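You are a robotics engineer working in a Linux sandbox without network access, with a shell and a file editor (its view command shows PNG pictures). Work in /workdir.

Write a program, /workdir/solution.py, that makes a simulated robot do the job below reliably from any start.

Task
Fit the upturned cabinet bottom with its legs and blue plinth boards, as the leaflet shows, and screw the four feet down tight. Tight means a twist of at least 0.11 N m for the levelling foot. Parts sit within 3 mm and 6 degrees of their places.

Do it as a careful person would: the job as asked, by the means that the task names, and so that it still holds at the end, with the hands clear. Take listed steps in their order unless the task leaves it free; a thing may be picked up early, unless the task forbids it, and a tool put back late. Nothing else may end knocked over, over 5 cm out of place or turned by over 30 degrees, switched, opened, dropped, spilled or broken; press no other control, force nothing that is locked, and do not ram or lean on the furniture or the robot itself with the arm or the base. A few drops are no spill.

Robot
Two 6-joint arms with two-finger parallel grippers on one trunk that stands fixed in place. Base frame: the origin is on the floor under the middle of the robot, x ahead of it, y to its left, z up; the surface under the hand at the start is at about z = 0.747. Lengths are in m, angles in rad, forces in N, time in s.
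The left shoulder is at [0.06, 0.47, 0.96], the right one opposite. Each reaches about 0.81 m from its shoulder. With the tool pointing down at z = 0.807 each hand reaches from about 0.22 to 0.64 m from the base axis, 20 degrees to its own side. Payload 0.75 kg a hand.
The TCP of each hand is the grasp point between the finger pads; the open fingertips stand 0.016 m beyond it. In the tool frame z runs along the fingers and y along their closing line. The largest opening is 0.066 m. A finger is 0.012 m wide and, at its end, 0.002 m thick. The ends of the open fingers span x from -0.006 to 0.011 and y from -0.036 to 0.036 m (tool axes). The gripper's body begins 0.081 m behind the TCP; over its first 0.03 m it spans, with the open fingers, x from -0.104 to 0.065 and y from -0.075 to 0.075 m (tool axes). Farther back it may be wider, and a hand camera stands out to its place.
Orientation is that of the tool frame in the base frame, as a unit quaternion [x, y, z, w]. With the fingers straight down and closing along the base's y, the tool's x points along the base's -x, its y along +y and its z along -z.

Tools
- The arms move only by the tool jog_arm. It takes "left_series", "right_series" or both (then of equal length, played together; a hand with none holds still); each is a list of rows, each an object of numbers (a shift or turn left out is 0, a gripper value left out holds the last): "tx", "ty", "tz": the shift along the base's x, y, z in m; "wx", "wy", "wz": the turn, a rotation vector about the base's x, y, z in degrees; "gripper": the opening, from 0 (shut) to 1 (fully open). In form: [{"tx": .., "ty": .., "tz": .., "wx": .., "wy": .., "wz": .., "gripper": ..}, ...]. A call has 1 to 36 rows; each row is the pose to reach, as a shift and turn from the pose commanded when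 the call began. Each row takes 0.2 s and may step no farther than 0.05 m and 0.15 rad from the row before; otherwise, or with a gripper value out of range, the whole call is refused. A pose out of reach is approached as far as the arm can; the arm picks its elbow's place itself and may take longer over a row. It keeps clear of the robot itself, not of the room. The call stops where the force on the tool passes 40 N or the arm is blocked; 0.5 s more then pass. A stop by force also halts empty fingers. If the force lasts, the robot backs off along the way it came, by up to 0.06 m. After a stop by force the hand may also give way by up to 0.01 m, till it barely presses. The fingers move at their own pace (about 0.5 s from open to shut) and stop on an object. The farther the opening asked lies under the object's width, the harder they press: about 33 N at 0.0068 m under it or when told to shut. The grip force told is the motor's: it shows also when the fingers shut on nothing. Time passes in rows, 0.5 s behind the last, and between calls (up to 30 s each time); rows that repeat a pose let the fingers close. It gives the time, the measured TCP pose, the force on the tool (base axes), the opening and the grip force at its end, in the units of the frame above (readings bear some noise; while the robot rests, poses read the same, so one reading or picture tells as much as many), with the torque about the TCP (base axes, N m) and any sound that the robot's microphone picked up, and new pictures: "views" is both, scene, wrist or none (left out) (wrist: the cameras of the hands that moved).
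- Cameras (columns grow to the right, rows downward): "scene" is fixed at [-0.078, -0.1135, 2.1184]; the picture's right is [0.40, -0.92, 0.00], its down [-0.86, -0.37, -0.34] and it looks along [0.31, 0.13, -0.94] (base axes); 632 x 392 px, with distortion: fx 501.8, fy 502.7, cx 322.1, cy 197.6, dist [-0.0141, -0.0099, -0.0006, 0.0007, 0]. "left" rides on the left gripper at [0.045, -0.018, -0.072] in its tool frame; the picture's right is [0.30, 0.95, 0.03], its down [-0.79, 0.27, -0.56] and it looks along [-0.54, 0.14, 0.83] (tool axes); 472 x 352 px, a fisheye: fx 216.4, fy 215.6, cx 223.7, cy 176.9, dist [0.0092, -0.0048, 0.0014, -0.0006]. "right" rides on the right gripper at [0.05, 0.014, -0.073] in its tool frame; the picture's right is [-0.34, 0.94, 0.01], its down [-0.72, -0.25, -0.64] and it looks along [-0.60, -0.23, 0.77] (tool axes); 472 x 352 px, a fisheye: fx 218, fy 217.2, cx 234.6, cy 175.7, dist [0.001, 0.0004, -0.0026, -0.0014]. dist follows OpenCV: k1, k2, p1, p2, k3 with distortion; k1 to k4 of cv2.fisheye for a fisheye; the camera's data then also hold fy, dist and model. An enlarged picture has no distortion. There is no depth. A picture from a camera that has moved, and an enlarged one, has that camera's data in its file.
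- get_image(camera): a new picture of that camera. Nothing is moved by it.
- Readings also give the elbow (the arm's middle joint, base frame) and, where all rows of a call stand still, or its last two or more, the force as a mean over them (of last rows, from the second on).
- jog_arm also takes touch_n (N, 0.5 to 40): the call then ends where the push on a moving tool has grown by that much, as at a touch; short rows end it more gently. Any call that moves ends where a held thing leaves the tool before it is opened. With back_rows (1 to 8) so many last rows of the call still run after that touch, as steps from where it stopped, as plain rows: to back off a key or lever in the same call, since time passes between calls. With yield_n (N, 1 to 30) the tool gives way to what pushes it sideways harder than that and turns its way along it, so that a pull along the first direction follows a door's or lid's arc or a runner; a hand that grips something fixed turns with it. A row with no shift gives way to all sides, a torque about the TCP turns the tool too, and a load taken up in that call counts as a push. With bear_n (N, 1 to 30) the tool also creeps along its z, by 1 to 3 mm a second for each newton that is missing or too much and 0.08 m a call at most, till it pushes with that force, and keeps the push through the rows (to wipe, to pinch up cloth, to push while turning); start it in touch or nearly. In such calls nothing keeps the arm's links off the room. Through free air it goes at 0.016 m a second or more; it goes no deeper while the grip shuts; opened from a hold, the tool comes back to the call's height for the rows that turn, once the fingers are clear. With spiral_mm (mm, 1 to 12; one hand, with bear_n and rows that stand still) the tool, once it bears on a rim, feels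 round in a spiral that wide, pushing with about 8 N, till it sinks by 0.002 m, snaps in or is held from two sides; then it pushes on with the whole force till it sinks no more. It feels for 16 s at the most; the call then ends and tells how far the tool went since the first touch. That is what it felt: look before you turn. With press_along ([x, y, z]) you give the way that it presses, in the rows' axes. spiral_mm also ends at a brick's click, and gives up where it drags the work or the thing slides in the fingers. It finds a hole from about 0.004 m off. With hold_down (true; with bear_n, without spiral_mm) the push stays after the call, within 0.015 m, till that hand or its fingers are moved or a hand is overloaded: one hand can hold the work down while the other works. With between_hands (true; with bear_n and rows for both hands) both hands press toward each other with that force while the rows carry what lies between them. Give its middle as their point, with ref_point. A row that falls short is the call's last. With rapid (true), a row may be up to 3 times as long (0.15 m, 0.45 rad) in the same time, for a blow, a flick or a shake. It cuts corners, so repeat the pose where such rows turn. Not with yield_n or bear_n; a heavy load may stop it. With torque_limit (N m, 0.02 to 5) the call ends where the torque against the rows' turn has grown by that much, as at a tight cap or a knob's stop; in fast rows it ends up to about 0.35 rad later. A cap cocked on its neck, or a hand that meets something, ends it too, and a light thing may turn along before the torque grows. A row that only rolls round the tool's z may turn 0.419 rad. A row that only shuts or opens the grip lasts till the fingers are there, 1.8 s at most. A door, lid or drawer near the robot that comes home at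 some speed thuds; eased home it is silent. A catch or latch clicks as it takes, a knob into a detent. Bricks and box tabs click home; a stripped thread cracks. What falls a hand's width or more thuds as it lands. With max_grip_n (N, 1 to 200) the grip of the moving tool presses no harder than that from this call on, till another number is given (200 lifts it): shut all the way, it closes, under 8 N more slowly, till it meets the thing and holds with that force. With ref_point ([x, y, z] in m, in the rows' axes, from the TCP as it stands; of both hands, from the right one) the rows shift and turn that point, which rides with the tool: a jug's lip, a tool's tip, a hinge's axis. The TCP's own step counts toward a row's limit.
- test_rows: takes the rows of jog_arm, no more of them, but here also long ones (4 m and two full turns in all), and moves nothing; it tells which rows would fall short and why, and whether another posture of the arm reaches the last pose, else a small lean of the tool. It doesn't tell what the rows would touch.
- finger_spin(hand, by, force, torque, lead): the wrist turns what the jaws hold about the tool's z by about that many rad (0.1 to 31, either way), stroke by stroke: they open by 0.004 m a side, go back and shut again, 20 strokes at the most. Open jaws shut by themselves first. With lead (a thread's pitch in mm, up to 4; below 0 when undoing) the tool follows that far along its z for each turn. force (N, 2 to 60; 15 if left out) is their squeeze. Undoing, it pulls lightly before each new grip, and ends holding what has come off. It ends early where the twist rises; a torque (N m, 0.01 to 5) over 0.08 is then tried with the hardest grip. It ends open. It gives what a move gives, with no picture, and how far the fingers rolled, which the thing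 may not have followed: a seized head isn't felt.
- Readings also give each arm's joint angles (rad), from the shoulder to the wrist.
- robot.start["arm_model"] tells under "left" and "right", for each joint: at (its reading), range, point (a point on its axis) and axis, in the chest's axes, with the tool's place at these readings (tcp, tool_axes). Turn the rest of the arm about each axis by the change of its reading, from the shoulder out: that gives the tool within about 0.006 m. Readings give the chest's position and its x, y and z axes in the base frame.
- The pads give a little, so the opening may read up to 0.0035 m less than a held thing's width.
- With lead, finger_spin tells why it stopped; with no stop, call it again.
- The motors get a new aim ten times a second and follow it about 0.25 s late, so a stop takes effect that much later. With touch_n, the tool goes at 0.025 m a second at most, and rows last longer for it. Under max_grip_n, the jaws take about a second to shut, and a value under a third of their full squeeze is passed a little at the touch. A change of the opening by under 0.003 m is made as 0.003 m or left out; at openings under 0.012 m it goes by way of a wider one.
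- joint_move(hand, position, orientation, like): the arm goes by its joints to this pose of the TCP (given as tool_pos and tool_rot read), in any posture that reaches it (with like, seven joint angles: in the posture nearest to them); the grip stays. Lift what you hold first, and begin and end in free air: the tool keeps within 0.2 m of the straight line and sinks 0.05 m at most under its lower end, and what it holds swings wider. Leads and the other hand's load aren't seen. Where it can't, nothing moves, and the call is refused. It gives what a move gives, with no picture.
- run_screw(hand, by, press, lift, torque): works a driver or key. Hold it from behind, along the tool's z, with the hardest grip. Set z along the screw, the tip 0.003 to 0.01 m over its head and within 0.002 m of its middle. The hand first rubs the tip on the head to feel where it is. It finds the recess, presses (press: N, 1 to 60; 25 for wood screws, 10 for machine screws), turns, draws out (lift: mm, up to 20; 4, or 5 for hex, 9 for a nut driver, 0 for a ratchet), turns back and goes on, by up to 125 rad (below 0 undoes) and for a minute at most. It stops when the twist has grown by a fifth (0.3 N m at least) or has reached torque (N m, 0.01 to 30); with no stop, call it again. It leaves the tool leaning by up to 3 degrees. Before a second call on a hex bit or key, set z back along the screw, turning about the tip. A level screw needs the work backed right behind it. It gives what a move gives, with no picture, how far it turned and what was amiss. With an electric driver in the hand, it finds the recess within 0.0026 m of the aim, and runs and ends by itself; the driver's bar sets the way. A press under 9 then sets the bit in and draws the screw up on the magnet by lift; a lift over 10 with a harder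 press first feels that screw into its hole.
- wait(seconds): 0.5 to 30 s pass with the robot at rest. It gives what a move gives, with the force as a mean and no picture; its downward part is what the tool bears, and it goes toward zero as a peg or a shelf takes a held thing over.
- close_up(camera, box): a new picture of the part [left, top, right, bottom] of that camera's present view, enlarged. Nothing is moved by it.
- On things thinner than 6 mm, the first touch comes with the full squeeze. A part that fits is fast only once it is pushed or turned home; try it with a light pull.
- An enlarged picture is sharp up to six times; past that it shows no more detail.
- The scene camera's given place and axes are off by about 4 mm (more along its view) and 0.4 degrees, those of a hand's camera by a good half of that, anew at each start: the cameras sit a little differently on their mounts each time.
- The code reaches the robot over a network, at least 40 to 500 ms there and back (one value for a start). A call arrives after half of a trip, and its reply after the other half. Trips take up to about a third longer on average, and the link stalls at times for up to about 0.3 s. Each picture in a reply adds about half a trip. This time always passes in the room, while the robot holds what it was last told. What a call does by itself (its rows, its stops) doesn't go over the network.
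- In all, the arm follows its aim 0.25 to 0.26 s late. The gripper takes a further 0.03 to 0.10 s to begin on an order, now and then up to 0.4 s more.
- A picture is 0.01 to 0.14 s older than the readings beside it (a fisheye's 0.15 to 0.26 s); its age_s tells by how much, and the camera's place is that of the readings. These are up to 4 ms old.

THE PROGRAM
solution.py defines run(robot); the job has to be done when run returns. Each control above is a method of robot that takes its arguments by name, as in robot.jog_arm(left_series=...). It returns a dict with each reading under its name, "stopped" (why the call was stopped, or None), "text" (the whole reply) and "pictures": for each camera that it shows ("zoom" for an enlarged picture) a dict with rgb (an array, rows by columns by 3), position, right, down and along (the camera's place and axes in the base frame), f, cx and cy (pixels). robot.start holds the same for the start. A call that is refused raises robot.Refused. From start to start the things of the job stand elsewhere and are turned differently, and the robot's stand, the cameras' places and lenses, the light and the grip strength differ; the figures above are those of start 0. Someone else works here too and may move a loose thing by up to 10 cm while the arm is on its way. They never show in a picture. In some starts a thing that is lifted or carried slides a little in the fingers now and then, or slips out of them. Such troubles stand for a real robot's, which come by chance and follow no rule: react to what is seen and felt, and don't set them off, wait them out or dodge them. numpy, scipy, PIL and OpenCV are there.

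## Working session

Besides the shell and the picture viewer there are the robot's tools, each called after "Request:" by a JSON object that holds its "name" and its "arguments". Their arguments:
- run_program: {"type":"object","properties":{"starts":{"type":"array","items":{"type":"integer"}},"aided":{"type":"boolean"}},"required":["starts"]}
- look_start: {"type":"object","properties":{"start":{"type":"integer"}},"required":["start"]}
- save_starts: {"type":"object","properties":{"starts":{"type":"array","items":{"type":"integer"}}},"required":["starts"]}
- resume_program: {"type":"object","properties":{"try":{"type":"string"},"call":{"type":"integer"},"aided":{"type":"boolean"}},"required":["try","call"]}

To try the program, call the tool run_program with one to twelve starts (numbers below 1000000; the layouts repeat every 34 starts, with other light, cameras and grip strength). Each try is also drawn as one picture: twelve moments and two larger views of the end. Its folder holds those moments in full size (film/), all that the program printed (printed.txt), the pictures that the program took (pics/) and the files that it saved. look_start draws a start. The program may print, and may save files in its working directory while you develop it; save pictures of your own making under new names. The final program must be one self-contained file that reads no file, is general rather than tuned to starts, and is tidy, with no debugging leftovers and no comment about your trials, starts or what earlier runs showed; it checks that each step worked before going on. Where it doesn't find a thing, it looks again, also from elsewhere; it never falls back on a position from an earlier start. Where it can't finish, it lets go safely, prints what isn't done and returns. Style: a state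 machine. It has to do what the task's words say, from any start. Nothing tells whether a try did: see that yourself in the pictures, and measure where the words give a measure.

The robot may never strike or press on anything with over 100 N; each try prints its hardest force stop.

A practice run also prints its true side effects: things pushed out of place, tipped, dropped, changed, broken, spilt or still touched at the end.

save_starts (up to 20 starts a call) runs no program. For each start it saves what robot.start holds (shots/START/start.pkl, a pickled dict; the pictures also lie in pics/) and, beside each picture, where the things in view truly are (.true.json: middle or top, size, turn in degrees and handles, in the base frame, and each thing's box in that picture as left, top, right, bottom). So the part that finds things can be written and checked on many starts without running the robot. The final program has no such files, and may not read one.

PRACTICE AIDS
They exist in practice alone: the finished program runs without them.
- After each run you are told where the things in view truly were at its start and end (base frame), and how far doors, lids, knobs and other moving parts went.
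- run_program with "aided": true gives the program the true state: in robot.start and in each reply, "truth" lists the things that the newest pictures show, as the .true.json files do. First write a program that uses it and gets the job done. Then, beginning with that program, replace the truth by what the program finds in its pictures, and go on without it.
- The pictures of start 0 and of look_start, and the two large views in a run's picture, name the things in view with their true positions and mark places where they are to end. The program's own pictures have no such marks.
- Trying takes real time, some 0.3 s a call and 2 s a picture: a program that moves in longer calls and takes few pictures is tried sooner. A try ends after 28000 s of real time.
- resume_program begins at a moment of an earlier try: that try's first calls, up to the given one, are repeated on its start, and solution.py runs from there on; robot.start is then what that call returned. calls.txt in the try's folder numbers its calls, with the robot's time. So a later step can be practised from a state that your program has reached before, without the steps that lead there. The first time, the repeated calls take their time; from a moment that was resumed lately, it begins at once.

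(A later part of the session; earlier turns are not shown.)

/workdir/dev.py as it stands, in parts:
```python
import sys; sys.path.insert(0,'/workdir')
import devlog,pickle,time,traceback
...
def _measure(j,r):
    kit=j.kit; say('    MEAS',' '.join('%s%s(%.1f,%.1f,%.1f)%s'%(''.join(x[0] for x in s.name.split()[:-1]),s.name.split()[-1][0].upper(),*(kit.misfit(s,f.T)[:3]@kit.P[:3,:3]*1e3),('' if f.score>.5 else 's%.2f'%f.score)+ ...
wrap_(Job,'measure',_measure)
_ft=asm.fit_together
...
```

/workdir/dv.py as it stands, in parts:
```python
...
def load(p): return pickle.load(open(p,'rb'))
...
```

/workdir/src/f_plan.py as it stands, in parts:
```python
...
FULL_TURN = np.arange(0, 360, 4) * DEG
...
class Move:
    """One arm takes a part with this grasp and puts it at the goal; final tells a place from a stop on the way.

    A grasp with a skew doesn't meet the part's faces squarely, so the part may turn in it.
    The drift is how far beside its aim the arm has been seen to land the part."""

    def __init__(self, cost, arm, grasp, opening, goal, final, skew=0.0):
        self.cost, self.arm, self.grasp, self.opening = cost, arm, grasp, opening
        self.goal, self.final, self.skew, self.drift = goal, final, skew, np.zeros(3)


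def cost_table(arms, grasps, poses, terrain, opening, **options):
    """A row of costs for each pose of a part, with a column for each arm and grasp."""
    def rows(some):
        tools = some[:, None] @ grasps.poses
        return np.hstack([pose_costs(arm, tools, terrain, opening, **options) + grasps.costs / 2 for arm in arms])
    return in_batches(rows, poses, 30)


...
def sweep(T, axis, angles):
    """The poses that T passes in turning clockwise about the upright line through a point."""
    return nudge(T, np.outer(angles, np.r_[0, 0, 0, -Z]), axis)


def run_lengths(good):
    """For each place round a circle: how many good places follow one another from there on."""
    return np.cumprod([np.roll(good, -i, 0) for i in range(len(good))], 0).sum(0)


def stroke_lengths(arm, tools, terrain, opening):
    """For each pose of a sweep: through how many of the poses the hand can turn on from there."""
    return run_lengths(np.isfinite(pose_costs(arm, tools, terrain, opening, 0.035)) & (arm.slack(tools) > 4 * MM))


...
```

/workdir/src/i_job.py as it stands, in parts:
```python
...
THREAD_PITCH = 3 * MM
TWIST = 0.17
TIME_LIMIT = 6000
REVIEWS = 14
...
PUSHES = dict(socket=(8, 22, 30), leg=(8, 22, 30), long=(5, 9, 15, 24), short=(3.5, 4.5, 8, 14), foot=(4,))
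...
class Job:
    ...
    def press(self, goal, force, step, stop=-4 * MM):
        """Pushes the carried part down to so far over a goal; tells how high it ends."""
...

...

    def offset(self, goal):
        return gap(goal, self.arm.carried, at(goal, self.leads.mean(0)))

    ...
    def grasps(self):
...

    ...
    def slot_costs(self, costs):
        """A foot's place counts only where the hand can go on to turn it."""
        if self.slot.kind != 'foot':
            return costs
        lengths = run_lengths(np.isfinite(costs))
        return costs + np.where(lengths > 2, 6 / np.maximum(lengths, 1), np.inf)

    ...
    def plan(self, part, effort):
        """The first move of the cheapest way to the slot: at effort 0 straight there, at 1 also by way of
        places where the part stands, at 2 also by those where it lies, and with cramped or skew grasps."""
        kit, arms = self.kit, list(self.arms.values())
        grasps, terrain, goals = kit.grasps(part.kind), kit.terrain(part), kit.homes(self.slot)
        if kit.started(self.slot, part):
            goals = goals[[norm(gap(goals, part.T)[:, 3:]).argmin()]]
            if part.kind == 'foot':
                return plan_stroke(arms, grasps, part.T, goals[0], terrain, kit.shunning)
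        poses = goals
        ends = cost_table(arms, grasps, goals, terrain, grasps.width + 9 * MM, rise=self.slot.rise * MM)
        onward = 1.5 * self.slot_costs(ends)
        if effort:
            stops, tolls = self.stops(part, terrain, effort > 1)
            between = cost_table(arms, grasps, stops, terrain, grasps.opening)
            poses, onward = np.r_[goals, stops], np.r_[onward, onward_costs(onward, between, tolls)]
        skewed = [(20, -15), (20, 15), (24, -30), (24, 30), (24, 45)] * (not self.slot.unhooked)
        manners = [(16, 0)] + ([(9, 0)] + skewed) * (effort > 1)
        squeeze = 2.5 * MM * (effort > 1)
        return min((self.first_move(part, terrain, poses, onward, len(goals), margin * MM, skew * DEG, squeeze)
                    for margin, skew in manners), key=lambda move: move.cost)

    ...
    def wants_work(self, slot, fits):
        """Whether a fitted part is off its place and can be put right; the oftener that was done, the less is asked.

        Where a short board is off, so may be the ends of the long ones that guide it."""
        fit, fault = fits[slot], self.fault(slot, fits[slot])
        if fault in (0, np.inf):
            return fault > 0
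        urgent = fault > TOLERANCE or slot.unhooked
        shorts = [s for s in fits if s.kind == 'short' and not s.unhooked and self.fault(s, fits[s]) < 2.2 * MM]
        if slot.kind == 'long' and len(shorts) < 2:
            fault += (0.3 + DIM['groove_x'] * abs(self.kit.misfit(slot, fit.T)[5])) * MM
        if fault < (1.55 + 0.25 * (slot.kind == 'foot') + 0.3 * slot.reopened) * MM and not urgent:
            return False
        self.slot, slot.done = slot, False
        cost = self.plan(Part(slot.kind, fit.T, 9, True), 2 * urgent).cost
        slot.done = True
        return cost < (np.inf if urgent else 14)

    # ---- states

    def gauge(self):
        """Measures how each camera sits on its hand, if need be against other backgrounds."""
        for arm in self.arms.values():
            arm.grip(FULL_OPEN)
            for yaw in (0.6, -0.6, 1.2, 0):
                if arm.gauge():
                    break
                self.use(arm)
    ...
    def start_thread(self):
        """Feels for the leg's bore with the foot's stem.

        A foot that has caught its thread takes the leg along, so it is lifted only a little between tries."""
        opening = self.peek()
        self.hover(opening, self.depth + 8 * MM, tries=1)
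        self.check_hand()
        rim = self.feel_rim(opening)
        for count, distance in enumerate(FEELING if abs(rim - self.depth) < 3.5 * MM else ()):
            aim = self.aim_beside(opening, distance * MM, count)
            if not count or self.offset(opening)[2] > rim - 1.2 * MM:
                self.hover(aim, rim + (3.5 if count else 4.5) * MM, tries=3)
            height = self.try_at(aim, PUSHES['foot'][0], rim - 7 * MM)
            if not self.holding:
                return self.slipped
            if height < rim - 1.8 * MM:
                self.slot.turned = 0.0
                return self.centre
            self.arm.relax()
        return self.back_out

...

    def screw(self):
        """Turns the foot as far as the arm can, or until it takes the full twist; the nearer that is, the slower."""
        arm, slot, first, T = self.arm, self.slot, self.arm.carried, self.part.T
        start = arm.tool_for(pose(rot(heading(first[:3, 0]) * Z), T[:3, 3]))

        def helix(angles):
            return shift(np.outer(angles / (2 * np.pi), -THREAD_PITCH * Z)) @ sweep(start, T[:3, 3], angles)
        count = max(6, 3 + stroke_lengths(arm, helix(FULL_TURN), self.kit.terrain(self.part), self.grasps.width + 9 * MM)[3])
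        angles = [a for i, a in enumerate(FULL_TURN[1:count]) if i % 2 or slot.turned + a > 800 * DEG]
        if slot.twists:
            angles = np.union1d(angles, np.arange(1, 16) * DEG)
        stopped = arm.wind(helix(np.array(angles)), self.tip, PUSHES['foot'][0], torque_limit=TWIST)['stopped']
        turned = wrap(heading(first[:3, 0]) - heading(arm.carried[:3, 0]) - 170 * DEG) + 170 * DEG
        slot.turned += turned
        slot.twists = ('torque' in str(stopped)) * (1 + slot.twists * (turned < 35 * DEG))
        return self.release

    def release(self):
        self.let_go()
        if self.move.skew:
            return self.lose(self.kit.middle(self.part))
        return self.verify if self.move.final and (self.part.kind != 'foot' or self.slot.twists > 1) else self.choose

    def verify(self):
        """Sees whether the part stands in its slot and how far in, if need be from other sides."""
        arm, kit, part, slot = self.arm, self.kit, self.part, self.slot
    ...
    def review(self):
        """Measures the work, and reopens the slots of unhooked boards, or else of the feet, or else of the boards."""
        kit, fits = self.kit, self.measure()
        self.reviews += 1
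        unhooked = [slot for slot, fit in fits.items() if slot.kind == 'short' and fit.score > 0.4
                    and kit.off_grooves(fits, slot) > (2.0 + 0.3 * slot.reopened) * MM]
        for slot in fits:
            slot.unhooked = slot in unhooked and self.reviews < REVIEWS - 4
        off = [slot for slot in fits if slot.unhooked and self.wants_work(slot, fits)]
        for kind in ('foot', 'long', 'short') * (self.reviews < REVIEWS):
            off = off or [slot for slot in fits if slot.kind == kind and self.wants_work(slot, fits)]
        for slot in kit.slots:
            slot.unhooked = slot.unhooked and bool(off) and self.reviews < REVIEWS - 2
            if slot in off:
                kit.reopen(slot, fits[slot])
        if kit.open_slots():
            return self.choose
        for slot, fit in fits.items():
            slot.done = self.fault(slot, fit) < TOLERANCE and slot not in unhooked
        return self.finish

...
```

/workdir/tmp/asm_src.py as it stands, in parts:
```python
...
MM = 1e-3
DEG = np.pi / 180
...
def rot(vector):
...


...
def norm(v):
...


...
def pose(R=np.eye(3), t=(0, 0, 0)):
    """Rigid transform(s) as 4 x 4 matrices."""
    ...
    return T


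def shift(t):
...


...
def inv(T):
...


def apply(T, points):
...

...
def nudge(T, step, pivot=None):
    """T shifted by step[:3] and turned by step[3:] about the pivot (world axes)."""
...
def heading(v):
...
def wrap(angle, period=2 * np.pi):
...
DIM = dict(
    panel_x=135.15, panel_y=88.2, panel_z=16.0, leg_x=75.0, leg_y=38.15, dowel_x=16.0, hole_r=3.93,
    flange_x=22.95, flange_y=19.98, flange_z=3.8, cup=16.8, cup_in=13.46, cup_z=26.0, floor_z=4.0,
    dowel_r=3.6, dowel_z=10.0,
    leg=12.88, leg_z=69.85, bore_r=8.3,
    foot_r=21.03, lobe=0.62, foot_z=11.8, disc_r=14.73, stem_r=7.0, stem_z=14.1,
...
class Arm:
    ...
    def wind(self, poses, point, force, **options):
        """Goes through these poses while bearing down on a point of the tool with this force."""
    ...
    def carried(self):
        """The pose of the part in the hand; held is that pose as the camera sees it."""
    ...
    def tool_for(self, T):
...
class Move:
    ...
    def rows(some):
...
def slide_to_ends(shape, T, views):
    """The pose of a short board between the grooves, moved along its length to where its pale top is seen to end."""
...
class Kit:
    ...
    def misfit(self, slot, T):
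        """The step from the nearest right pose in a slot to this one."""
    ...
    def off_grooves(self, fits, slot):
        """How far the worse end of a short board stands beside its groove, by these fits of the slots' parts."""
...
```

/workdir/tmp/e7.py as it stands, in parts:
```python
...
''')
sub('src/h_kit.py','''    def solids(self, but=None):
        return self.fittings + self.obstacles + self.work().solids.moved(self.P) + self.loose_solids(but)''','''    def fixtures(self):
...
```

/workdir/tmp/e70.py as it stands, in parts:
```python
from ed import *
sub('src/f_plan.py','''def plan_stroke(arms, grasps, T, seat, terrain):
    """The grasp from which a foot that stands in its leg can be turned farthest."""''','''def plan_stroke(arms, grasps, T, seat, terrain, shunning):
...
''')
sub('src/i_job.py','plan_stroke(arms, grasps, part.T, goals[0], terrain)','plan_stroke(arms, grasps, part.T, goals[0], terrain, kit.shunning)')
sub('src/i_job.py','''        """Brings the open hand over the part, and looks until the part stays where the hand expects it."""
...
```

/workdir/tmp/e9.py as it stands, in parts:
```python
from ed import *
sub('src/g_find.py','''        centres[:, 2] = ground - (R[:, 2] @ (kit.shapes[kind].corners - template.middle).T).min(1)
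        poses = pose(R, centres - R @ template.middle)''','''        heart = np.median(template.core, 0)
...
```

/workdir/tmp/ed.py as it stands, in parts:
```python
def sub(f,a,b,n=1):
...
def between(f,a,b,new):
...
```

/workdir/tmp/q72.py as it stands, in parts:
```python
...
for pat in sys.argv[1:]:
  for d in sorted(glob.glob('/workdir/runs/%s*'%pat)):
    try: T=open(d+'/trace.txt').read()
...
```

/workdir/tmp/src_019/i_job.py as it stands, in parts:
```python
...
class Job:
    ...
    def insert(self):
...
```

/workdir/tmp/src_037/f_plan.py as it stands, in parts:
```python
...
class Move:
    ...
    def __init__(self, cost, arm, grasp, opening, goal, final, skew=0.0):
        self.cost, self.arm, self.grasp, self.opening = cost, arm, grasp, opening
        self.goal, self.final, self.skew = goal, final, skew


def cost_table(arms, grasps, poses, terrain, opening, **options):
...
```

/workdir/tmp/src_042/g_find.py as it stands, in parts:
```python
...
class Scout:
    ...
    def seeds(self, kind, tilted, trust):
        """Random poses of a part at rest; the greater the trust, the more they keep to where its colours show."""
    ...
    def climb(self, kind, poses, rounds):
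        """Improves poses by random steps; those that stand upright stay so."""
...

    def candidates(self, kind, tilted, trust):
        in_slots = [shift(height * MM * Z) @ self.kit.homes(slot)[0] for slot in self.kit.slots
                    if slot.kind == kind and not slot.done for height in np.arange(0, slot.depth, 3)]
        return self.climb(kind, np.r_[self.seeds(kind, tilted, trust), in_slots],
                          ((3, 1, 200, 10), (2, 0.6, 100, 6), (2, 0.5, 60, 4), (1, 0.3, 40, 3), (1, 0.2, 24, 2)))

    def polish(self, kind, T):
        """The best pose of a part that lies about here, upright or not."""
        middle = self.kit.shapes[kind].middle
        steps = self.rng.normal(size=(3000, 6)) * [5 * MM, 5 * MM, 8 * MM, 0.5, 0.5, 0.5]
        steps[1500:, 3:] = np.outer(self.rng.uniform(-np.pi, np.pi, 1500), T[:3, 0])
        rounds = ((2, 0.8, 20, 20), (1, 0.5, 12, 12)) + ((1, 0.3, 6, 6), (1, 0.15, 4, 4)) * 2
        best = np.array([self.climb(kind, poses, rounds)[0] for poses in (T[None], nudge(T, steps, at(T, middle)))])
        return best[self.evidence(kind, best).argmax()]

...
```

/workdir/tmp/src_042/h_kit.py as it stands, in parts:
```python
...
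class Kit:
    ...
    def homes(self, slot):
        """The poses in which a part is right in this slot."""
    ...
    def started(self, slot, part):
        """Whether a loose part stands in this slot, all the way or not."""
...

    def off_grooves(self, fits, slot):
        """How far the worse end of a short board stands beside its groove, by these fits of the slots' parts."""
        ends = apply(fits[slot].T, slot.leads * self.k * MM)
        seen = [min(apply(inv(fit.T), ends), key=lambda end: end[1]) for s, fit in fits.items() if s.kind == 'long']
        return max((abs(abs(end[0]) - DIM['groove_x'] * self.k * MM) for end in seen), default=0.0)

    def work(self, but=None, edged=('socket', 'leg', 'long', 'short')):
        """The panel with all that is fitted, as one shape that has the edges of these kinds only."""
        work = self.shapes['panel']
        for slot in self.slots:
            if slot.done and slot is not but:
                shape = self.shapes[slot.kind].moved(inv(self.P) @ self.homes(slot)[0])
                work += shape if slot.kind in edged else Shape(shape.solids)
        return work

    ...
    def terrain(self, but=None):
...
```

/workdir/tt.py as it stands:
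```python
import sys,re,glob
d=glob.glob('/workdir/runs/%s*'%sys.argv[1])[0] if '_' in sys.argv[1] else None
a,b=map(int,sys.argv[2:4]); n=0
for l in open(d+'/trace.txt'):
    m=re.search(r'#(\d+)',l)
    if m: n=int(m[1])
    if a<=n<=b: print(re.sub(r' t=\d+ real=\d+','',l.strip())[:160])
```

```bash
cd /workdir; cat > tmp/q74.py <<'E'
import sys; sys.path.insert(0,'/workdir')
from dev import *
import dev,glob,re,os
for pat in sys.argv[1:]:
  for d in sorted(glob.glob('/workdir/runs/%s*'%pat)):
    fs=sorted(glob.glob(d+'/meas*.pkl'),key=lambda f:int(re.findall(r'meas(\d+)',f)[0]))
    for f in fs:
        c=f.replace('meas','fits')
        if os.path.exists(c): j,fits,truth=pickle.load(open(c,'rb'))
        else:
            j,a,truth=pickle.load(open(f,'rb')); kit=j.kit; slots=[s for s in kit.slots if s.done]; fits=dict(zip(slots,dev._ft(*a)[1:]))
            for s,ft in fits.items():
                if s.kind=='short': ft.T=slide_to_ends(kit.shapes['short'],ft.T,sum(a[3],[]))
            j.sightings=[]; pickle.dump((j,fits,truth),open(c,'wb'))
        kit=j.kit; o=[]
        for s,ft in fits.items():
            m=kit.misfit(s,ft.T)
            if s.kind=='long': o.append('%s y%.1f yaw%.1f'%(s.name[0],(m[:3]@kit.P[:3,:3])[1]*1e3,m[5]*112))
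            if s.kind=='short':
                ends=apply(ft.T,s.leads*kit.k*MM)
                seen=[min(apply(inv(f2.T),ends),key=lambda e:e[1]) for s2,f2 in fits.items() if s2.kind=='long']
                o.append('%s y%.1f eng f%.1f n%.1f G%.1f'%(s.name[0].upper(),(m[:3]@kit.P[:3,:3])[1]*1e3,*[5.98*kit.k-e[1]*1e3 for e in seen],kit.off_grooves(fits,s)))
        print(d[-11:],'k%.2f'%kit.k,'END' if f==fs[-1] else '   ',' | '.join(o),flush=True)
E
cd tmp; (timeout 550 python q74.py 043 > o1.txt 2>&1 &) ; timeout 550 python q74.py 042 > o2.txt 2>&1; sleep 20; cat o2.txt o1.txt
```

```text
042_start23 k1.00     f y-1.1 yaw0.3 | n y-0.7 yaw-1.5 | L y-1.6 eng f3.5 n3.4 G0.0 | R y1.1 eng f0.2 n3.0 G0.0
042_start23 k1.00     f y-1.1 yaw1.0 | n y-0.4 yaw-1.0 | L y-0.9 eng f3.3 n3.3 G0.0 | R y1.0 eng f-0.5 n3.1 G0.0
042_start23 k1.00 END f y-1.1 yaw1.1 | n y0.1 yaw-1.3 | L y-0.8 eng f3.3 n3.1 G0.0
042_start40 k0.93     f y-1.3 yaw-0.3 | n y-0.8 yaw-1.8 | L y-2.2 eng f3.1 n3.0 G0.0 | R y1.5 eng f-0.0 n3.3 G0.0
042_start40 k0.93 END f y-1.1 yaw0.1 | n y-0.3 yaw-1.0 | L y-1.4 eng f3.0 n2.4 G0.0 | R y1.2 eng f0.1 n3.2 G0.0
042_start41 k0.94     f y-0.5 yaw-1.4 | n y-1.0 yaw-1.7 | L y-2.0 eng f2.7 n3.2 G0.0 | R y0.6 eng f2.8 n2.7 G0.0
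042_start41 k0.94 END f y-0.2 yaw-0.7 | n y-0.4 yaw-0.9 | L y-0.8 eng f2.5 n3.1 G0.0 | R y0.7 eng f2.2 n3.0 G0.0
042_start42 k0.98     f y-1.2 yaw-2.3 | n y-0.8 yaw-0.5 | L y-1.0 eng f0.2 n3.2 G0.0 | R y0.2 eng f3.7 n3.3 G0.0
042_start42 k0.98 END f y-0.2 yaw-1.1 | n y0.2 yaw0.8 | L y1.4 eng f0.1 n3.2 G0.0 | R y0.1 eng f3.5 n3.4 G0.0
042_start59 k0.93     f y-1.4 yaw-2.4 | n y-0.7 yaw-1.1 | L y-1.3 eng f0.2 n3.1 G0.0 | R y0.3 eng f3.1 n2.6 G0.0
042_start59 k0.93 END f y-0.3 yaw-1.3 | n y0.1 yaw0.4 | L y0.9 eng f0.2 n2.9 G0.0 | R y0.3 eng f3.2 n3.1 G0.0
042_start60 k0.96     f y0.1 yaw-1.5 | n y-0.6 yaw-0.4 | L y-0.5 eng f1.7 n3.2 G0.0 | R y2.6 eng f1.5 n5.5 G0.0
042_start60 k0.96 END f y-0.6 yaw-0.5 | n y-0.4 yaw-0.6 | L y-0.2 eng f1.8 n3.5 G0.0 | R y0.8 eng f1.6 n3.3 G0.0
042_start62 k0.98     f y-1.2 yaw-2.7 | n y-0.3 yaw-0.4 | L y0.0 eng f-1.3 n3.4 G0.0 | R y0.6 eng f3.4 n3.3 G0.0
042_start62 k0.98 END f y-0.4 yaw-0.9 | n y-0.3 yaw-0.5 | L y-0.4 eng f1.8 n3.1 G0.0 | R y0.7 eng f2.5 n3.1 G0.0
042_start63 k0.97     f y-1.1 yaw-2.0 | n y-0.6 yaw-0.8 | L y-0.8 eng f0.3 n3.3 G0.0 | R y0.6 eng f2.9 n3.1 G0.0
042_start63 k0.97 END f y0.1 yaw-1.3 | n y0.3 yaw0.4 | L y1.2 eng f0.2 n3.2 G0.0 | R y0.7 eng f3.3 n3.6 G0.0
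43_start100 k0.99     f y-1.0 yaw-2.2 | n y-0.6 yaw-0.8 | L y-0.7 eng f0.3 n3.5 G0.0 | R y0.9 eng f3.0 n3.5 G0.0
43_start100 k0.99     f y-0.1 yaw-1.2 | n y0.4 yaw0.5 | L y1.6 eng f-0.1 n3.5 G0.0 | R y0.7 eng f3.2 n3.6 G0.0
43_start100 k0.99 END f y-0.2 yaw-1.5 | n y0.4 yaw0.5 | L y1.2 eng f-0.3 n3.1 G0.0 | R y0.8 eng f3.2 n3.7 G0.0
43_start122 k0.95     f y-1.6 yaw-1.2 | n y-0.0 yaw-0.8 | L y-0.2 eng f-0.0 n3.4 G0.0 | R y-0.8 eng f3.0 n1.2 G0.0
43_start122 k0.95     f y-1.3 yaw-0.9 | n y-0.2 yaw-0.2 | L y0.2 eng f0.3 n3.1 G0.0 | R y-0.6 eng f2.7 n2.1 G0.0
43_start122 k0.95 END f y-1.0 yaw-0.5 | n y0.3 yaw0.4 | L y1.0 eng f0.1 n3.0 G0.0 | R y-0.8 eng f2.9 n2.0 G0.0
43_start137 k0.99     f y-2.3 yaw-0.3 | n y-0.0 yaw-0.4 | L y0.1 eng f0.1 n3.3 G0.0 | R y-2.6 eng f3.3 n-0.3 G0.0
43_start137 k0.99 END f y-0.9 yaw0.1 | n y1.1 yaw0.1 | L y1.8 eng f0.0 n3.3 G0.0 | R y-1.6 eng f3.3 n0.1 G0.0
043_start23 k0.99     f y-0.7 yaw-1.2 | n y-1.4 yaw-2.4 | L y5.3 eng f-4.5 n11.9 G0.0 | R y0.7 eng f2.6 n2.5 G0.0
043_start23 k0.99     f y-0.5 yaw-1.2 | n y-0.5 yaw-1.1 | L y-2.2 eng f3.2 n2.2 G0.0 | R y0.6 eng f2.7 n2.8 G0.0
043_start23 k0.99     f y-0.4 yaw-1.0 | n y-0.5 yaw-1.3 | L y-1.8 eng f3.1 n2.6 G0.0 | R y0.7 eng f2.6 n2.6 G0.0
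043_start23 k0.99 END f y-0.5 yaw-0.6 | n y-0.4 yaw-1.3 | L y-1.6 eng f3.2 n2.9 G0.0 | R y0.7 eng f2.2 n2.5 G0.0
043_start82 k0.99     f y-0.2 yaw-1.0 | n y-0.8 yaw-1.0 | L y-1.8 eng f3.2 n2.7 G0.0 | R y0.7 eng f2.8 n3.3 G0.0
043_start82 k0.99     f y-0.7 yaw-1.5 | n y0.5 yaw0.5 | L y1.0 eng f-0.5 n2.7 G0.0 | R y0.6 eng f2.8 n3.3 G0.0
043_start82 k0.99     f y-0.1 yaw-0.9 | n y0.6 yaw0.6 | L y1.7 eng f-0.1 n3.3 G0.0 | R y0.6 eng f2.9 n3.2 G0.0
043_start82 k0.99     f y-0.2 yaw-1.3 | n y0.8 yaw0.4 | R y0.8 eng f3.0 n3.1 G0.0
043_start82 k0.99     f y-0.2 yaw-0.9 | n y0.4 yaw-0.2 | R y0.5 eng f2.6 n2.7 G0.0
043_start82 k0.99 END f y-0.7 yaw-0.6 | n y0.3 yaw-0.3 | L y-0.6 eng f1.9 n2.1 G0.0 | R y0.3 eng f2.1 n2.4 G0.0
```

```bash
cd /workdir; for r in 042_start42 042_start59 042_start62 042_start63 043_start100 043_start122 043_start90 043_start82 043_start92; do echo $r; awk '/MEAS/{exit} /TRUE/{print}' runs/$r/trace.txt | sed -E 's/\(([-0-9.]+),([-0-9.]+),[-0-9.]+\)/(\1,\2)/g' | cut -c9-; done; python tt.py 042_start59 960 1075 | grep -i "wind\|centred\|APPR" | cut -c1-180
```

```text
042_start42
 flB(-0.0,1.2) nlB(-0.6,0.2) lsB(-0.1,-0.8) rsB(-0.4,1.3) flF(-0.1,-0.3) frF(0.4,0.4) nlF(0.1,0.2) nrF(-0.4,-0.2)
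 flB(-0.3,-0.9)t1 nlB(-0.5,-0.2) lsB(-0.4,-0.6) rsB(0.3,1.6) flF(-0.5,-4.2)t3 frF(-0.0,0.9) nlF(-0.1,0.1) nrF(-0.0,0.1)
 flB(-0.3,-0.9)t1 nlB(-0.5,-0.2) lsB(-0.5,0.4) rsB(0.3,1.6) flF(-0.5,-4.2)t3 frF(-0.0,0.9) nlF(-1.1,-0.1) nrF(-0.0,0.1)
 flB(-0.3,-0.9) nlB(-0.4,-1.2) lsB(-0.4,-0.6) rsB(0.4,0.6) flF(-0.4,-5.2)t4 frF(-0.0,0.9) nlF(0.0,-0.9) nrF(0.1,-0.9)
042_start59
 flB(-0.4,1.2) nlB(0.3,0.8) lsB(0.3,1.4) rsB(0.3,2.7) flF(-0.2,1.1) frF(-0.4,2.0)t1 nlF(0.2,0.0) nrF(0.0,0.9)t1
 flB(-0.2,-0.4)t1 nlB(0.2,-0.1) lsB(0.2,0.9) rsB(0.6,1.7) flF(0.2,-3.4)t2 frF(-0.0,0.1) nlF(0.1,-0.6) nrF(0.0,0.9)
 flB(0.1,-1.6) nlB(-0.1,1.6) lsB(0.1,-0.1) rsB(0.8,1.2) flF(-0.8,-3.5)t3 frF(0.2,-0.3) nlF(-0.2,0.3) nrF(0.5,6.5)t5
 flB(0.3,-1.9) nlB(0.1,-1.6) lsB(0.5,-2.0) rsB(0.8,-0.4) flF(0.8,-6.4)t6 frF(0.2,0.2) nlF(0.1,-2.7)t3 nrF(-0.1,-0.1)
042_start62
 flB(-0.3,0.6) nlB(-0.9,0.2) lsB(-0.8,1.1) rsB(0.4,0.9) flF(-0.1,0.1) frF(-0.1,0.0) nlF(0.1,-0.0) nrF(0.1,-0.1)
 flB(0.6,-1.4) nlB(-0.2,-0.0) lsB(-1.1,1.7) rsB(0.5,0.8) flF(-0.4,-6.7)t5 frF(0.2,0.3) nlF(-0.3,0.2) nrF(-0.1,-0.1)
 flB(0.3,-0.8) nlB(-0.3,0.8) lsB(-0.6,0.2) rsB(0.4,0.8) flF(0.5,-6.0)t5 frF(0.0,0.2) nlF(-0.2,0.8) nrF(-0.0,4.0)t3
 flB(0.5,-1.8) nlB(-0.1,-0.2) lsB(-0.6,0.2) rsB(-0.6,0.6) flF(0.3,-5.0)t4 frF(0.0,0.2) nlF(-0.0,-0.2) nrF(-0.1,-0.1)
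042_start63
 flB(0.2,0.7) nlB(0.6,0.4) lsB(-0.6,0.4) rsB(-0.6,1.4) flF(0.3,0.0) frF(0.2,0.3) nlF(-0.2,-0.3) nrF(-0.3,-0.0)
 flB(-0.9,-0.1) nlB(0.9,0.6) lsB(-0.4,1.3) rsB(0.1,1.2) flF(0.2,-2.3)t2 frF(-0.0,0.1) nlF(-0.1,0.4) nrF(0.1,-0.2)
 flB(-0.8,-1.1) nlB(0.9,0.6)t1 lsB(-0.2,0.3) rsB(0.1,1.2) flF(0.2,-2.3)t2 frF(-0.0,0.1) nlF(-0.1,0.4) nrF(1.0,1.0)
 flB(-0.8,-1.1) nlB(-0.0,-0.5) lsB(-0.2,0.3) rsB(0.1,1.2) flF(0.3,-3.3)t3 frF(-0.0,0.1) nlF(-0.1,0.4) nrF(0.1,-0.2)
043_start100
 flB(-0.8,0.7) nlB(-0.3,0.2) lsB(-0.9,-0.3) rsB(-0.2,1.2) flF(-0.2,-0.0) frF(0.8,0.9) nlF(0.1,0.2) nrF(0.2,0.0)
 flB(-0.4,-1.1)t1 nlB(0.0,0.1) lsB(-0.9,-0.4) rsB(0.3,1.4) flF(-0.9,-3.1)t2 frF(0.3,0.1) nlF(0.2,-0.0) nrF(-0.3,-0.0)
 flB(-0.1,-0.9) nlB(0.1,1.4) lsB(-0.5,-1.0) rsB(0.4,1.5) flF(-0.4,-3.7)t3 frF(0.5,0.2) nlF(-0.5,0.3) nrF(0.3,5.2)t4
 flB(-0.3,-0.7) nlB(-0.1,0.1) lsB(-0.2,-0.3) rsB(-0.4,0.7) flF(-0.2,-3.3)t3 frF(-0.1,0.3) nlF(-0.4,0.1) nrF(0.1,-0.2)
043_start122
 flB(-0.2,0.8) nlB(-0.7,0.3) lsB(0.0,0.1) rsB(0.0,0.9) flF(-0.1,-0.1) frF(0.1,0.9) nlF(-0.0,0.1) nrF(0.1,0.1)
 flB(-0.1,-0.7) nlB(-0.9,0.8) lsB(0.1,1.2) rsB(0.0,0.8) flF(0.9,-2.3)t2 frF(0.2,-0.0) nlF(-0.2,0.0) nrF(-0.1,0.2)
 flB(-0.1,-0.7) nlB(0.2,1.7) lsB(0.1,0.2) rsB(0.0,0.8) flF(-0.1,-3.2)t3 frF(0.2,-0.0) nlF(-0.2,0.0) nrF(-0.6,6.3)t5
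 flB(-0.3,-2.7) nlB(-0.1,-1.3) lsB(0.9,-1.9) rsB(-0.2,-2.2) flF(0.5,-7.3)t6 frF(0.1,-2.0)t1 nlF(-0.4,-2.0)t2 nrF(-0.1,0.2)
043_start90
 flB(0.8,0.7) nlB(-0.6,2.4) lsB(-0.7,0.8) rsB(-0.3,3.1) flF(0.2,0.3) frF(1.5,-0.1) nlF(-0.5,0.4) nrF(-0.5,9.0)t7
 flB(0.2,-1.0) nlB(-0.7,2.9) lsB(-0.8,1.3) rsB(-0.2,2.6) flF(0.1,-3.4)t3 frF(0.4,0.1) nlF(-1.6,0.6) nrF(-0.1,7.5)t6
 flB(0.2,-1.0) nlB(-0.5,1.9) lsB(-0.6,0.3) rsB(-0.2,2.6) flF(0.1,-3.4)t3 frF(0.4,0.1) nlF(-0.4,-0.1) nrF(-0.1,7.5)t6
 flB(-0.6,-2.7) nlB(-0.6,-0.7) lsB(-1.3,-1.0) rsB(-1.2,-1.7) flF(-0.4,-6.5)t6 frF(-0.1,-3.2)t3 nlF(-0.9,-1.2)t1 nrF(-0.1,0.2)
043_start82
 flB(-0.9,1.4) nlB(0.9,0.6) lsB(-0.0,-0.0) rsB(-0.0,2.0) flF(0.1,0.1) frF(-0.1,2.1)t1 nlF(0.1,-0.1) nrF(-0.1,0.9)
 flB(-0.0,-0.5)t1 nlB(0.5,0.5) lsB(0.4,0.1) rsB(0.0,1.9) flF(-0.3,-0.7) frF(-0.1,0.1) nlF(0.6,-0.1) nrF(0.8,0.7)
 flB(0.3,-0.8)t1 nlB(-0.3,1.3)t1 lsB(-0.2,-1.0) rsB(0.1,1.5) flF(0.1,-0.9) frF(0.2,-0.3) nlF(-0.1,-0.2) nrF(-0.1,4.4)t4
 flB(0.4,-0.1) nlB(0.6,-0.9) lsB(0.0,-1.9) rsB(0.0,0.9) flF(0.3,-1.0) frF(0.1,0.2) nlF(-0.1,-1.2) nrF(-0.3,-0.0)
043_start92
 flB(-0.4,1.3) nlB(-0.4,0.8) lsB(-0.1,0.2) rsB(-0.7,2.9) flF(0.2,-0.0) frF(-0.5,5.3)t4 nlF(-0.1,-0.2) nrF(0.0,3.0)t3
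 flB(0.4,-1.2)t1 nlB(-0.4,1.2) lsB(-0.3,0.7) rsB(-0.4,3.4) flF(-0.2,-2.4)t2 frF(0.3,-0.3) nlF(-0.3,0.3) nrF(-0.7,3.5)t2
 flB(0.5,-2.0) nlB(0.0,2.0) lsB(-0.5,-0.5) rsB(0.2,3.5) flF(-0.4,-4.4)t4 frF(0.7,-0.1) nlF(-0.2,0.1) nrF(0.0,6.5)t5
 flB(-0.5,-2.3) nlB(0.2,-0.7) lsB(-0.5,-0.4) rsB(0.6,1.4) flF(-0.5,-4.1)t3 frF(0.8,-2.2)t2 nlF(-0.0,0.1) nrF(0.1,0.1)
centred [0.2 -0.8 6.0 -0.4 -0.1 0.4] F [-0.6 -0.4 2.9]
wind 41 rows, turned before 416 left [0.8 -0.0 0.4 0.1 -0.2 -0.2] F [1.0 -1.2 1.3] M [0.05, 0.07, 0.1] w37.6 h 3.7
APPROACH #966 near left foot left cost 0.0 final True lean 0/0 at [365.1 107.8 850.8]
centred [-0.3 -0.5 2.9 -0.1 0.2 0.3] F [2.1 -3.0 5.7]
wind 76 rows, turned before 744 left [0.4 -2.3 1.4 -0.6 0.1 91.4] F [-1.1 2.1 0.9] M [0.01, 0.02, 0.08] w38.0 h 1.6
APPROACH #981 near left foot left cost 0.0 final True lean 0/1 at [364.2 108.0 848.8]
centred [-0.1 -0.2 1.1 0.2 0.1 0.3] F [0.0 -0.6 2.0]
wind 95 rows, turned before 985 left [0.7 0.2 2.6 0.0 0.0 -32.4] F [-0.7 1.2 4.8] M [0.02, -0.03, 0.08] w38.3 h 0.9
APPROACH #999 near right foot right cost 0.0 final True lean 0/0 at [350.7 -31.3 852.1]
centred [-0.1 1.8 6.3 0.3 0.4 0.3] F [-8.1 -10.3 0.5]
wind 41 rows, turned before 408 left [-1.2 -0.5 -1.2 -0.4 -0.0 0.4] F [4.4 8.7 3.0] M [-0.18, 0.17, 0.06] w37.6 h 3.1
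APPROACH #1018 near right foot right cost 0.0 final True lean 0/0 at [350.2 -31.8 850.3]
centred [-0.3 0.1 3.0 0.1 0.5 0.3] F [-0.8 -1.1 3.8]
wind 75 rows, turned before 735 left [2.7 1.6 0.7 -0.3 -0.0 82.8] F [2.9 3.1 1.4] M [-0.11, 0.08, 0.1] w38.3 h 0.9
APPROACH #1033 near right foot right cost 0.0 final True lean 0/0 at [351.9 -30.7 848.1]
centred [-0.2 0.1 1.4 0.4 0.5 0.4] F [2.4 2.5 3.7]
wind 95 rows, turned before 985 left [-0.8 0.1 2.5 -0.3 -0.1 -32.6] F [1.1 1.0 3.0] M [-0.02, 0.03, 0.2] w37.6 h 1.1
APPROACH #1068 far left foot left cost 0.0 final True lean 0/1 at [441.8 100.8 847.1]
```

```bash
cd /workdir; cat devlog.py | head -70; cat tmp/q24.py
```

```text
import pickle,glob,sys,types,os,time
def build():
    src=''.join(open(f).read() for f in sorted(glob.glob('/workdir/src/[a-z]_*.py')))
    open('asm_src.py','w').write(src)
    m=types.ModuleType('asm'); sys.modules['asm']=m
    exec(compile(src,os.path.abspath('asm_src.py'),'exec'),m.__dict__); return m
class Logged:
    """robot wrapper: counts calls, keeps replies, survives pickling"""
    real=None
    def __init__(s,robot): Logged.real=robot; s.start=robot.start; s.Refused=robot.Refused; s.n=0; s.log=[]; s.truth=robot.start.get('truth')
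    def __getstate__(s): return {'n':s.n}
    def __setstate__(s,d): s.__dict__.update(d); s.log=[]; s.start=Logged.real.start if Logged.real else None; s.Refused=Logged.real.Refused if Logged.real else Exception; s.truth=None
    def __getattr__(s,name):
        if name.startswith('__'): raise AttributeError(name)
        def f(**k):
            r=getattr(Logged.real,name)(**k); s.n+=1
            s.log.append((s.n,name,k,r)); s.truth=r.get('truth',s.truth)
            if len(s.log)>=40: s.save()
            return r
        return f
    def save(s):
        if s.log: pickle.dump(s.log,open('log%04d.pkl'%s.n,'wb')); s.log=[]
def checkpoint(obj,n): pickle.dump(obj,open(f'ck{n}.pkl','wb'))
import sys; sys.path.insert(0,'/workdir')
from off import *
run=sys.argv[1]; L=log(run); last=None
for n in range(int(sys.argv[2]),int(sys.argv[3])+1):
    name,k,r=L[n]
    if name=='get_image':
        s=' | '.join('%s %s y%d t%d'%(KIND[t['name']][:2],','.join('%d'%round(c*1e3) for c in t['centre']),t['yaw'],t['tilt']) for t in r['truth'] if KIND.get(t['name']) in sys.argv[4].split(','))
        print(n,s)
```

```bash
cd /workdir; cat > tmp/q75.py <<'E'
import sys,glob,pickle,re,numpy as np
for run in sys.argv[1:]:
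    print(run); before=None; pend=None
    for f in sorted(glob.glob('/workdir/runs/%s/log*.pkl'%run)):
        if int(re.findall(r'log(\d+)',f)[0])<780: continue
        for n,name,k,r in pickle.load(open(f,'rb')):
            if name=='jog_arm' and 'torque' in str(r['stopped']):
                side='left' if 'left_series' in k else 'right'; rows=k[side+'_series']
                pend=(n,side,np.array(r[side+'_tool_pos']),abs(rows[1]['wz']-rows[0]['wz']) if len(rows)>1 else 0,r[side+'_torque'],str(r['stopped'])[:90])
            if name=='get_image':
                now=[np.array(t['centre']) for t in r['truth'] if 'foot' in t['name']]
                if pend and before:
                    d=['%.0f:%.0f'%(np.linalg.norm((c-pend[2])[:2])*1e3,min(np.linalg.norm((c-b)[:2]) for b in before)*1e3) for c in now]
                    print('  ',pend[0],pend[1][0],'%.0f deg/row'%pend[3],'Mz',pend[4][2],' '.join(sorted(d,key=lambda s:int(s.split(':')[0]))),'|',re.findall(r'[\d.]+',pend[5]))
                pend=None; before=now
E
python tmp/q75.py 042_start42 042_start59 042_start62 043_start100 043_start122 043_start92
```

```text
042_start42
   950 l 4 deg/row Mz 0.01 10:0 77:0 137:1 158:0 | ['24']
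   966 l 1 deg/row Mz 0.23 10:0 72:0 138:0 156:0 | ['6']
   1003 r 4 deg/row Mz 0.17 8:1 78:1 155:4 174:0 | ['34']
   1018 r 1 deg/row Mz 0.13 7:0 77:0 154:0 173:0 | ['5']
   1069 l 4 deg/row Mz 0.02 9:0 83:0 139:0 159:1 | ['9']
   1083 l 1 deg/row Mz 0.08 9:1 83:0 138:0 158:0 | ['11']
   1119 r 4 deg/row Mz 0.14 10:1 71:1 157:1 174:1 | ['34']
   1133 r 1 deg/row Mz 0.11 8:0 72:1 156:0 174:0 | ['6']
042_start59
   876 l 4 deg/row Mz -0.05 5:1 68:0 135:4 152:1 | ['21']
   890 l 1 deg/row Mz 0.19 3:1 67:0 137:2 153:0 | ['6']
   928 r 4 deg/row Mz 0.08 8:0 73:0 130:3 148:0 | ['19']
   942 r 1 deg/row Mz 0.15 8:1 69:1 131:0 147:0 | ['6']
   978 l 4 deg/row Mz 0.08 5:0 77:1 134:7 153:0 | ['21']
   993 l 1 deg/row Mz 0.08 3:0 76:0 136:1 155:0 | ['6']
   1030 r 4 deg/row Mz 0.1 10:0 71:0 129:3 151:4 | ['21']
   1044 r 1 deg/row Mz 0.2 9:0 74:0 131:0 154:0 | ['7']
042_start62
   987 l 4 deg/row Mz 0.11 2:0 73:0 148:1 164:0 | ['12']
   1000 l 1 deg/row Mz 0.05 3:0 73:0 144:1 162:0 | ['5']
   1106 l 3 deg/row Mz -0.03 5:1 69:0 150:1 165:0 | ['16']
   1122 l 1 deg/row Mz 0.31 6:0 71:1 152:6 167:0 | ['8']
   1155 l 4 deg/row Mz 0.05 4:0 83:1 144:4 163:0 | ['35']
   1169 l 1 deg/row Mz 0.03 3:1 84:0 144:0 164:0 | ['4']
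   1217 l 4 deg/row Mz -0.03 2:1 76:0 150:0 171:0 | ['13']
   1232 l 1 deg/row Mz 0.05 3:1 77:0 150:0 171:0 | ['5']
043_start100
   960 l 4 deg/row Mz 0.12 2:0 76:0 151:2 170:0 | ['18']
   973 l 1 deg/row Mz 0.13 2:0 74:0 148:1 166:1 | ['7']
   1024 l 4 deg/row Mz 0.06 1:0 76:0 150:3 169:0 | ['34']
   1040 l 1 deg/row Mz 0.26 2:0 75:0 149:0 168:0 | ['6']
   1087 l 4 deg/row Mz 0.17 3:1 77:1 148:6 165:0 | ['5']
   1101 l 1 deg/row Mz 0.18 1:1 82:0 150:1 168:0 | ['7']
   1150 l 4 deg/row Mz -0.06 4:1 76:0 153:0 173:0 | ['12']
   1165 l 1 deg/row Mz 0.13 3:0 78:0 148:0 169:0 | ['6']
043_start122
   1071 l 4 deg/row Mz 0.0 3:1 69:0 145:0 160:0 | ['4']
   1085 l 1 deg/row Mz 0.14 2:1 72:1 143:1 160:1 | ['6']
   1203 r 3 deg/row Mz 0.08 2:1 72:0 140:1 156:1 | ['12']
   1218 r 1 deg/row Mz 0.16 1:0 72:0 142:2 158:0 | ['6']
   1271 l 4 deg/row Mz 0.14 3:0 73:1 141:6 156:0 | ['7']
   1285 l 1 deg/row Mz 0.08 3:0 75:1 145:0 161:0 | ['7']
   1339 r 4 deg/row Mz -0.03 5:1 71:0 138:3 158:4 | ['27']
   1352 r 1 deg/row Mz 0.12 3:0 72:0 140:1 160:0 | ['7']
043_start92
   930 l 4 deg/row Mz 0.1 5:0 75:0 142:6 162:4 | ['6']
   943 l 1 deg/row Mz 0.19 6:0 71:0 145:0 162:1 | ['8']
   999 l 4 deg/row Mz 0.15 5:0 79:0 138:6 158:0 | ['12']
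   1014 l 1 deg/row Mz 0.07 6:1 78:0 133:3 152:0 | ['5']
   1062 l 4 deg/row Mz 0.05 3:0 72:2 141:5 155:0 | ['20']
   1076 l 1 deg/row Mz 0.15 7:0 74:0 146:1 161:0 | ['5']
   1126 l 4 deg/row Mz 0.06 4:0 70:0 136:0 154:0 | ['23']
   1140 l 1 deg/row Mz 0.13 8:0 70:1 132:0 150:0 | ['5']
```

```bash
cd /workdir; for r in runs/04[123]_*; do [ -f $r/trace.txt ] && echo $r $(awk '/APPROACH/{n=$5 $6} /!!.*torque/{t=1} /wind/{if(p[n]==1){print $6; p[n]=2} if(t&&!p[n])p[n]=1; t=0}' $r/trace.txt); done; cp -r src tmp/src_043; cd tmp; cat > e71.py <<'E'
from ed import *
J='src/i_job.py'
sub(J,'''        lengths = run_lengths(np.isfinite(costs))
''','''        lengths = run_lengths(np.isfinite(costs)[::-1])[::-1]
''')
sub(J,'''"""A foot's place counts only where the hand can go on to turn it."""''','''"""A foot's place counts only where the hand can go on to turn it clockwise."""''')
sub(J,'''        poses = goals
        ends = cost_table(arms, grasps, goals, terrain, grasps.width + 9 * MM, rise=self.slot.rise * MM)
''','''        poses, squeeze = goals, 2.5 * MM * (effort > 1)
        ends = cost_table(arms, grasps, goals, terrain, grasps.width + 9 * MM, rise=self.slot.rise * MM,
                          squeeze=squeeze * (part.kind == 'short'))
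''')
sub(J,'''        if kit.started(self.slot, part):
            goals =''','''        started = kit.started(self.slot, part)
        if started:
            goals =''')
sub(J,'''(24, 45)] * (not self.slot.unhooked)
        manners = [(16, 0)] + ([(9, 0)] + skewed) * (effort > 1)
        squeeze = 2.5 * MM * (effort > 1)
''','''(24, 45)] * (not started)
        manners = [(16, 0)] + ([(9, 0)] + skewed) * (effort > 1)
''')
sub(J,'''2 * urgent).cost''','''2 * (urgent or fault > 2.2 * MM)).cost''')
sub(J,'''    # ---- states
''','''    def unhooked(self, slot, fits):
        """Whether an end of a short board stands beside its groove or, with the legs upright, only at its mouth."""
        if slot.kind != 'short' or fits[slot].score < 0.4:
            return False
        beside, within = self.kit.in_grooves(fits, slot)
        leniency = 0.3 * MM * slot.reopened
        upright = not any(s.kind == 'foot' and self.wants_work(s, fits) for s in fits)
        return beside > 2 * MM + leniency or (upright and within < 0.6 * MM - leniency)

    # ---- states
''')
sub(J,'''        unhooked = [slot for slot, fit in fits.items() if slot.kind == 'short' and fit.score > 0.4
                    and kit.off_grooves(fits, slot) > (2.0 + 0.3 * slot.reopened) * MM]
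''','''        unhooked = [slot for slot in fits if self.unhooked(slot, fits)]
''')
between('src/h_kit.py','    def off_grooves','    def work(','''    def in_grooves(self, fits, slot):
        """How far beside its groove the worse end of a short board stands, and how deep in it, by these fits."""
        ends, unit_length = apply(fits[slot].T, slot.leads * self.k * MM), self.k * MM
        x, y, _ = np.array([min(apply(inv(fit.T), ends), key=lambda end: end[1])
                            for s, fit in fits.items() if s.kind == 'long']).T
        depths, deepest = DIM['board'] * unit_length - y, 0.9 * (DIM['board'] - DIM['groove_y']) * unit_length
        return abs(abs(x) - DIM['groove_x'] * unit_length).max(), max(depths.min(), depths.sum() - deepest)

''')
sub(J,'''                self.slot.turned = 0.0
                return self.centre
''','''                self.slot.turned, self.move.rim = 0.0, rim
                return self.centre
''')
sub(J,'''            if height < rim - 1.8 * MM:''','''            if height < rim - IN_BORE:''')
sub(J,'''TWIST = 0.17
''','''IN_BORE = 1.8 * MM
TWIST = 0.17
''')
between(J,'    def screw(self):','    def release(self):','''    def screw(self):
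        """Turns the foot as far as the arm can, or until it takes the full twist.

        The last turns are slow, since a twist that overshoots tilts the board's other leg."""
        arm, slot, first, T = self.arm, self.slot, self.arm.carried, self.part.T
        start = arm.tool_for(self.upright_at(T))

        def helix(angles):
            return shift(np.outer(angles / (2 * np.pi), -THREAD_PITCH * Z)) @ sweep(start, T[:3, 3], angles)
        count = max(6, 3 + stroke_lengths(arm, helix(FULL_TURN), self.kit.terrain(self.part), self.grasps.width + 9 * MM)[3])
        degrees = np.arange(1, round(FULL_TURN[count - 1] / DEG) + 1)
        angles = DEG * degrees[(degrees % 8 == 0) | (slot.turned / DEG + degrees > 850) | (slot.twists * 15 > degrees)]
        stopped = arm.wind(helix(angles), self.tip, PUSHES['foot'][0], torque_limit=TWIST)['stopped']
        turned = wrap(heading(first[:3, 0]) - heading(arm.carried[:3, 0]) - 170 * DEG) + 170 * DEG
        slot.turned += turned
        slot.twists = ('torque' in str(stopped)) * (1 + slot.twists * (turned < 35 * DEG))
        return self.check_thread if self.offset(self.move.goal)[2] > self.move.rim - 1.3 * IN_BORE else self.release

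    def check_thread(self):
        """The foot has risen in its first stroke: feels whether its stem is still in the bore."""
        rim = self.move.rim
        height = self.press(self.upright_at(self.move.goal), PUSHES['foot'][0], 3.5 * MM, rim - 7 * MM)
        return self.release if height < rim - IN_BORE else self.back_out

''')
sub(J,'''    def offset(self, goal):''','''    def upright_at(self, place):
        """The pose in which the carried part stands upright at a place, turned as it is now."""
        return pose(rot(heading(self.arm.carried[:3, 0]) * Z), place[:3, 3])

    def offset(self, goal):''')
F='src/f_plan.py'
sub(F,'''    The drift is how far beside its aim the arm has been seen to land the part."""''','''    The drift is how far beside its aim the arm has been seen to land the part,
    and the rim is the height at which it has felt the part stand on its opening."""''')
sub(F,'''        self.goal, self.final, self.skew, self.drift = goal, final, skew, np.zeros(3)
''','''        self.goal, self.final, self.skew = goal, final, skew
        self.drift, self.rim = np.zeros(3), np.inf
''')
G='src/g_find.py'
between(G,'    def candidates','    def polish','''    def candidates(self, kind, tilted, trust):
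        """The likeliest poses: on the ground, part way in an open slot, or toppled at its mouth."""
        slots = [slot for slot in self.kit.slots if slot.kind == kind and not slot.done]
        poses = [self.seeds(kind, tilted, trust)]
        for slot in slots:
            poses.append(shift(np.outer(np.arange(0, slot.depth, 3) * MM, Z)) @ self.kit.homes(slot)[0])
            if tilted and self.close and kind == 'foot':
                poses.append(nudge(poses[-1][-1], self.rng.normal(size=(4000, 6)) * [0.015, 0.015, 0.006, 0.7, 0.7, 0]))
        return self.climb(kind, np.concatenate(poses),
                          ((3, 1, 200, 10), (2, 0.6, 100, 6), (2, 0.5, 60, 4), (1, 0.3, 40, 3), (1, 0.2, 24, 2)))

''')
sub('dev.py',"('G%.1f'%(kit.off_grooves(r,s)*1e3)","('G%.1f/%.1f'%tuple(np.array(kit.in_grooves(r,s))*1e3)")
E
python e71.py; cd ..; ./mk.sh final; python tt.py 043_start85 1043 1060 | cut -c1-150; ls runs/043_start85/ck10*
```

```text
runs/041_start23 1030 1035 1029 1031
runs/041_start37 1260 1255 1257 1266
runs/041_start38 956 961 956 956
runs/041_start39 1260 1266 1264 1265
runs/041_start40
runs/041_start50 1003 1007 1001 1003
runs/041_start60
runs/041_start61 1232 1236 1234 1233
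runs/041_start62
runs/041_start66
runs/042_start23 1031 1025 1032 1031
runs/042_start40 971 976 970 968
runs/042_start41 939 941 941 940
runs/042_start42 1056 1044 1037 1044
runs/042_start59 984 985 985 985
runs/042_start60 1089 1085 1086 1081
runs/042_start62 1049 1053 1046 1046
runs/042_start63 1043 1039 1037 1039
runs/043_start100 1185 1189 1187 1187
runs/043_start122 1175 1175 1169 1175
runs/043_start137 1099 1097 1080 1078
runs/043_start23 1031 1036 1028 1031
runs/043_start82 972 981 972 972
runs/043_start85
runs/043_start90 976 977 970 965
runs/043_start92 1284 1284 1285 1284
undefined x in top
undefined y in top
unknown attrs {'joint_move'}
never used set() lines 2580 longest 128
  2592  16425 129901 solution.py
see work 0.61 1920 [0.6 -0.1 -0.9 -0.1 -0.1 0.0] #1043
see foot 0.11 368 [0.5 -0.5 1.8 0.1 0.1 -3.3] #1043
see foot 0.19 264 [-5.8 -5.9 -12.6 7.5 -5.6 0.3] #1043
TRUE flB(-0.3,-0.5,-1.0) nlB(-0.7,-0.1,-1.0) lsB(-0.3,0.4,-1.0) rsB(0.2,0.1,-1.0) flF(-0.2,0.7,5.7) frF(0.1,-0.9,5.7) nlF(0.0,-0.6,5.7) nrF(-13.3,14.9
misfit [0.8 0.5 12.6 0.2 -0.2 -1.5] False
INSPECT #1043
see work 0.68 1051 [0.1 -0.8 -0.5 -0.0 0.0 -0.0] #1046
see work 0.67 1212 [0.3 -1.0 -0.0 -0.1 -0.0 -0.1] #1049
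see work 0.59 1178 [0.4 -0.2 -0.3 -0.1 -0.0 -0.0] #1052
found {'foot': 1} foot 1.1 (532,264,840) t0
CHOOSE #1052
HUNT #1052
SURVEY #1052
see work 0.66 997 [0.5 -1.4 -0.4 -0.1 -0.0 -0.1] #1055
see work 0.00 0 [-0.0 -0.0 0.0 0.0 0.0 0.0] #1058
see work 0.00 0 [-0.0 -0.0 0.0 0.0 0.0 0.0] #1058
runs/043_start85/ck1028.pkl
runs/043_start85/ck1043.pkl
runs/043_start85/ck1052.pkl
runs/043_start85/ck1072.pkl
runs/043_start85/ck1084.pkl
runs/043_start85/ck1093.pkl
```

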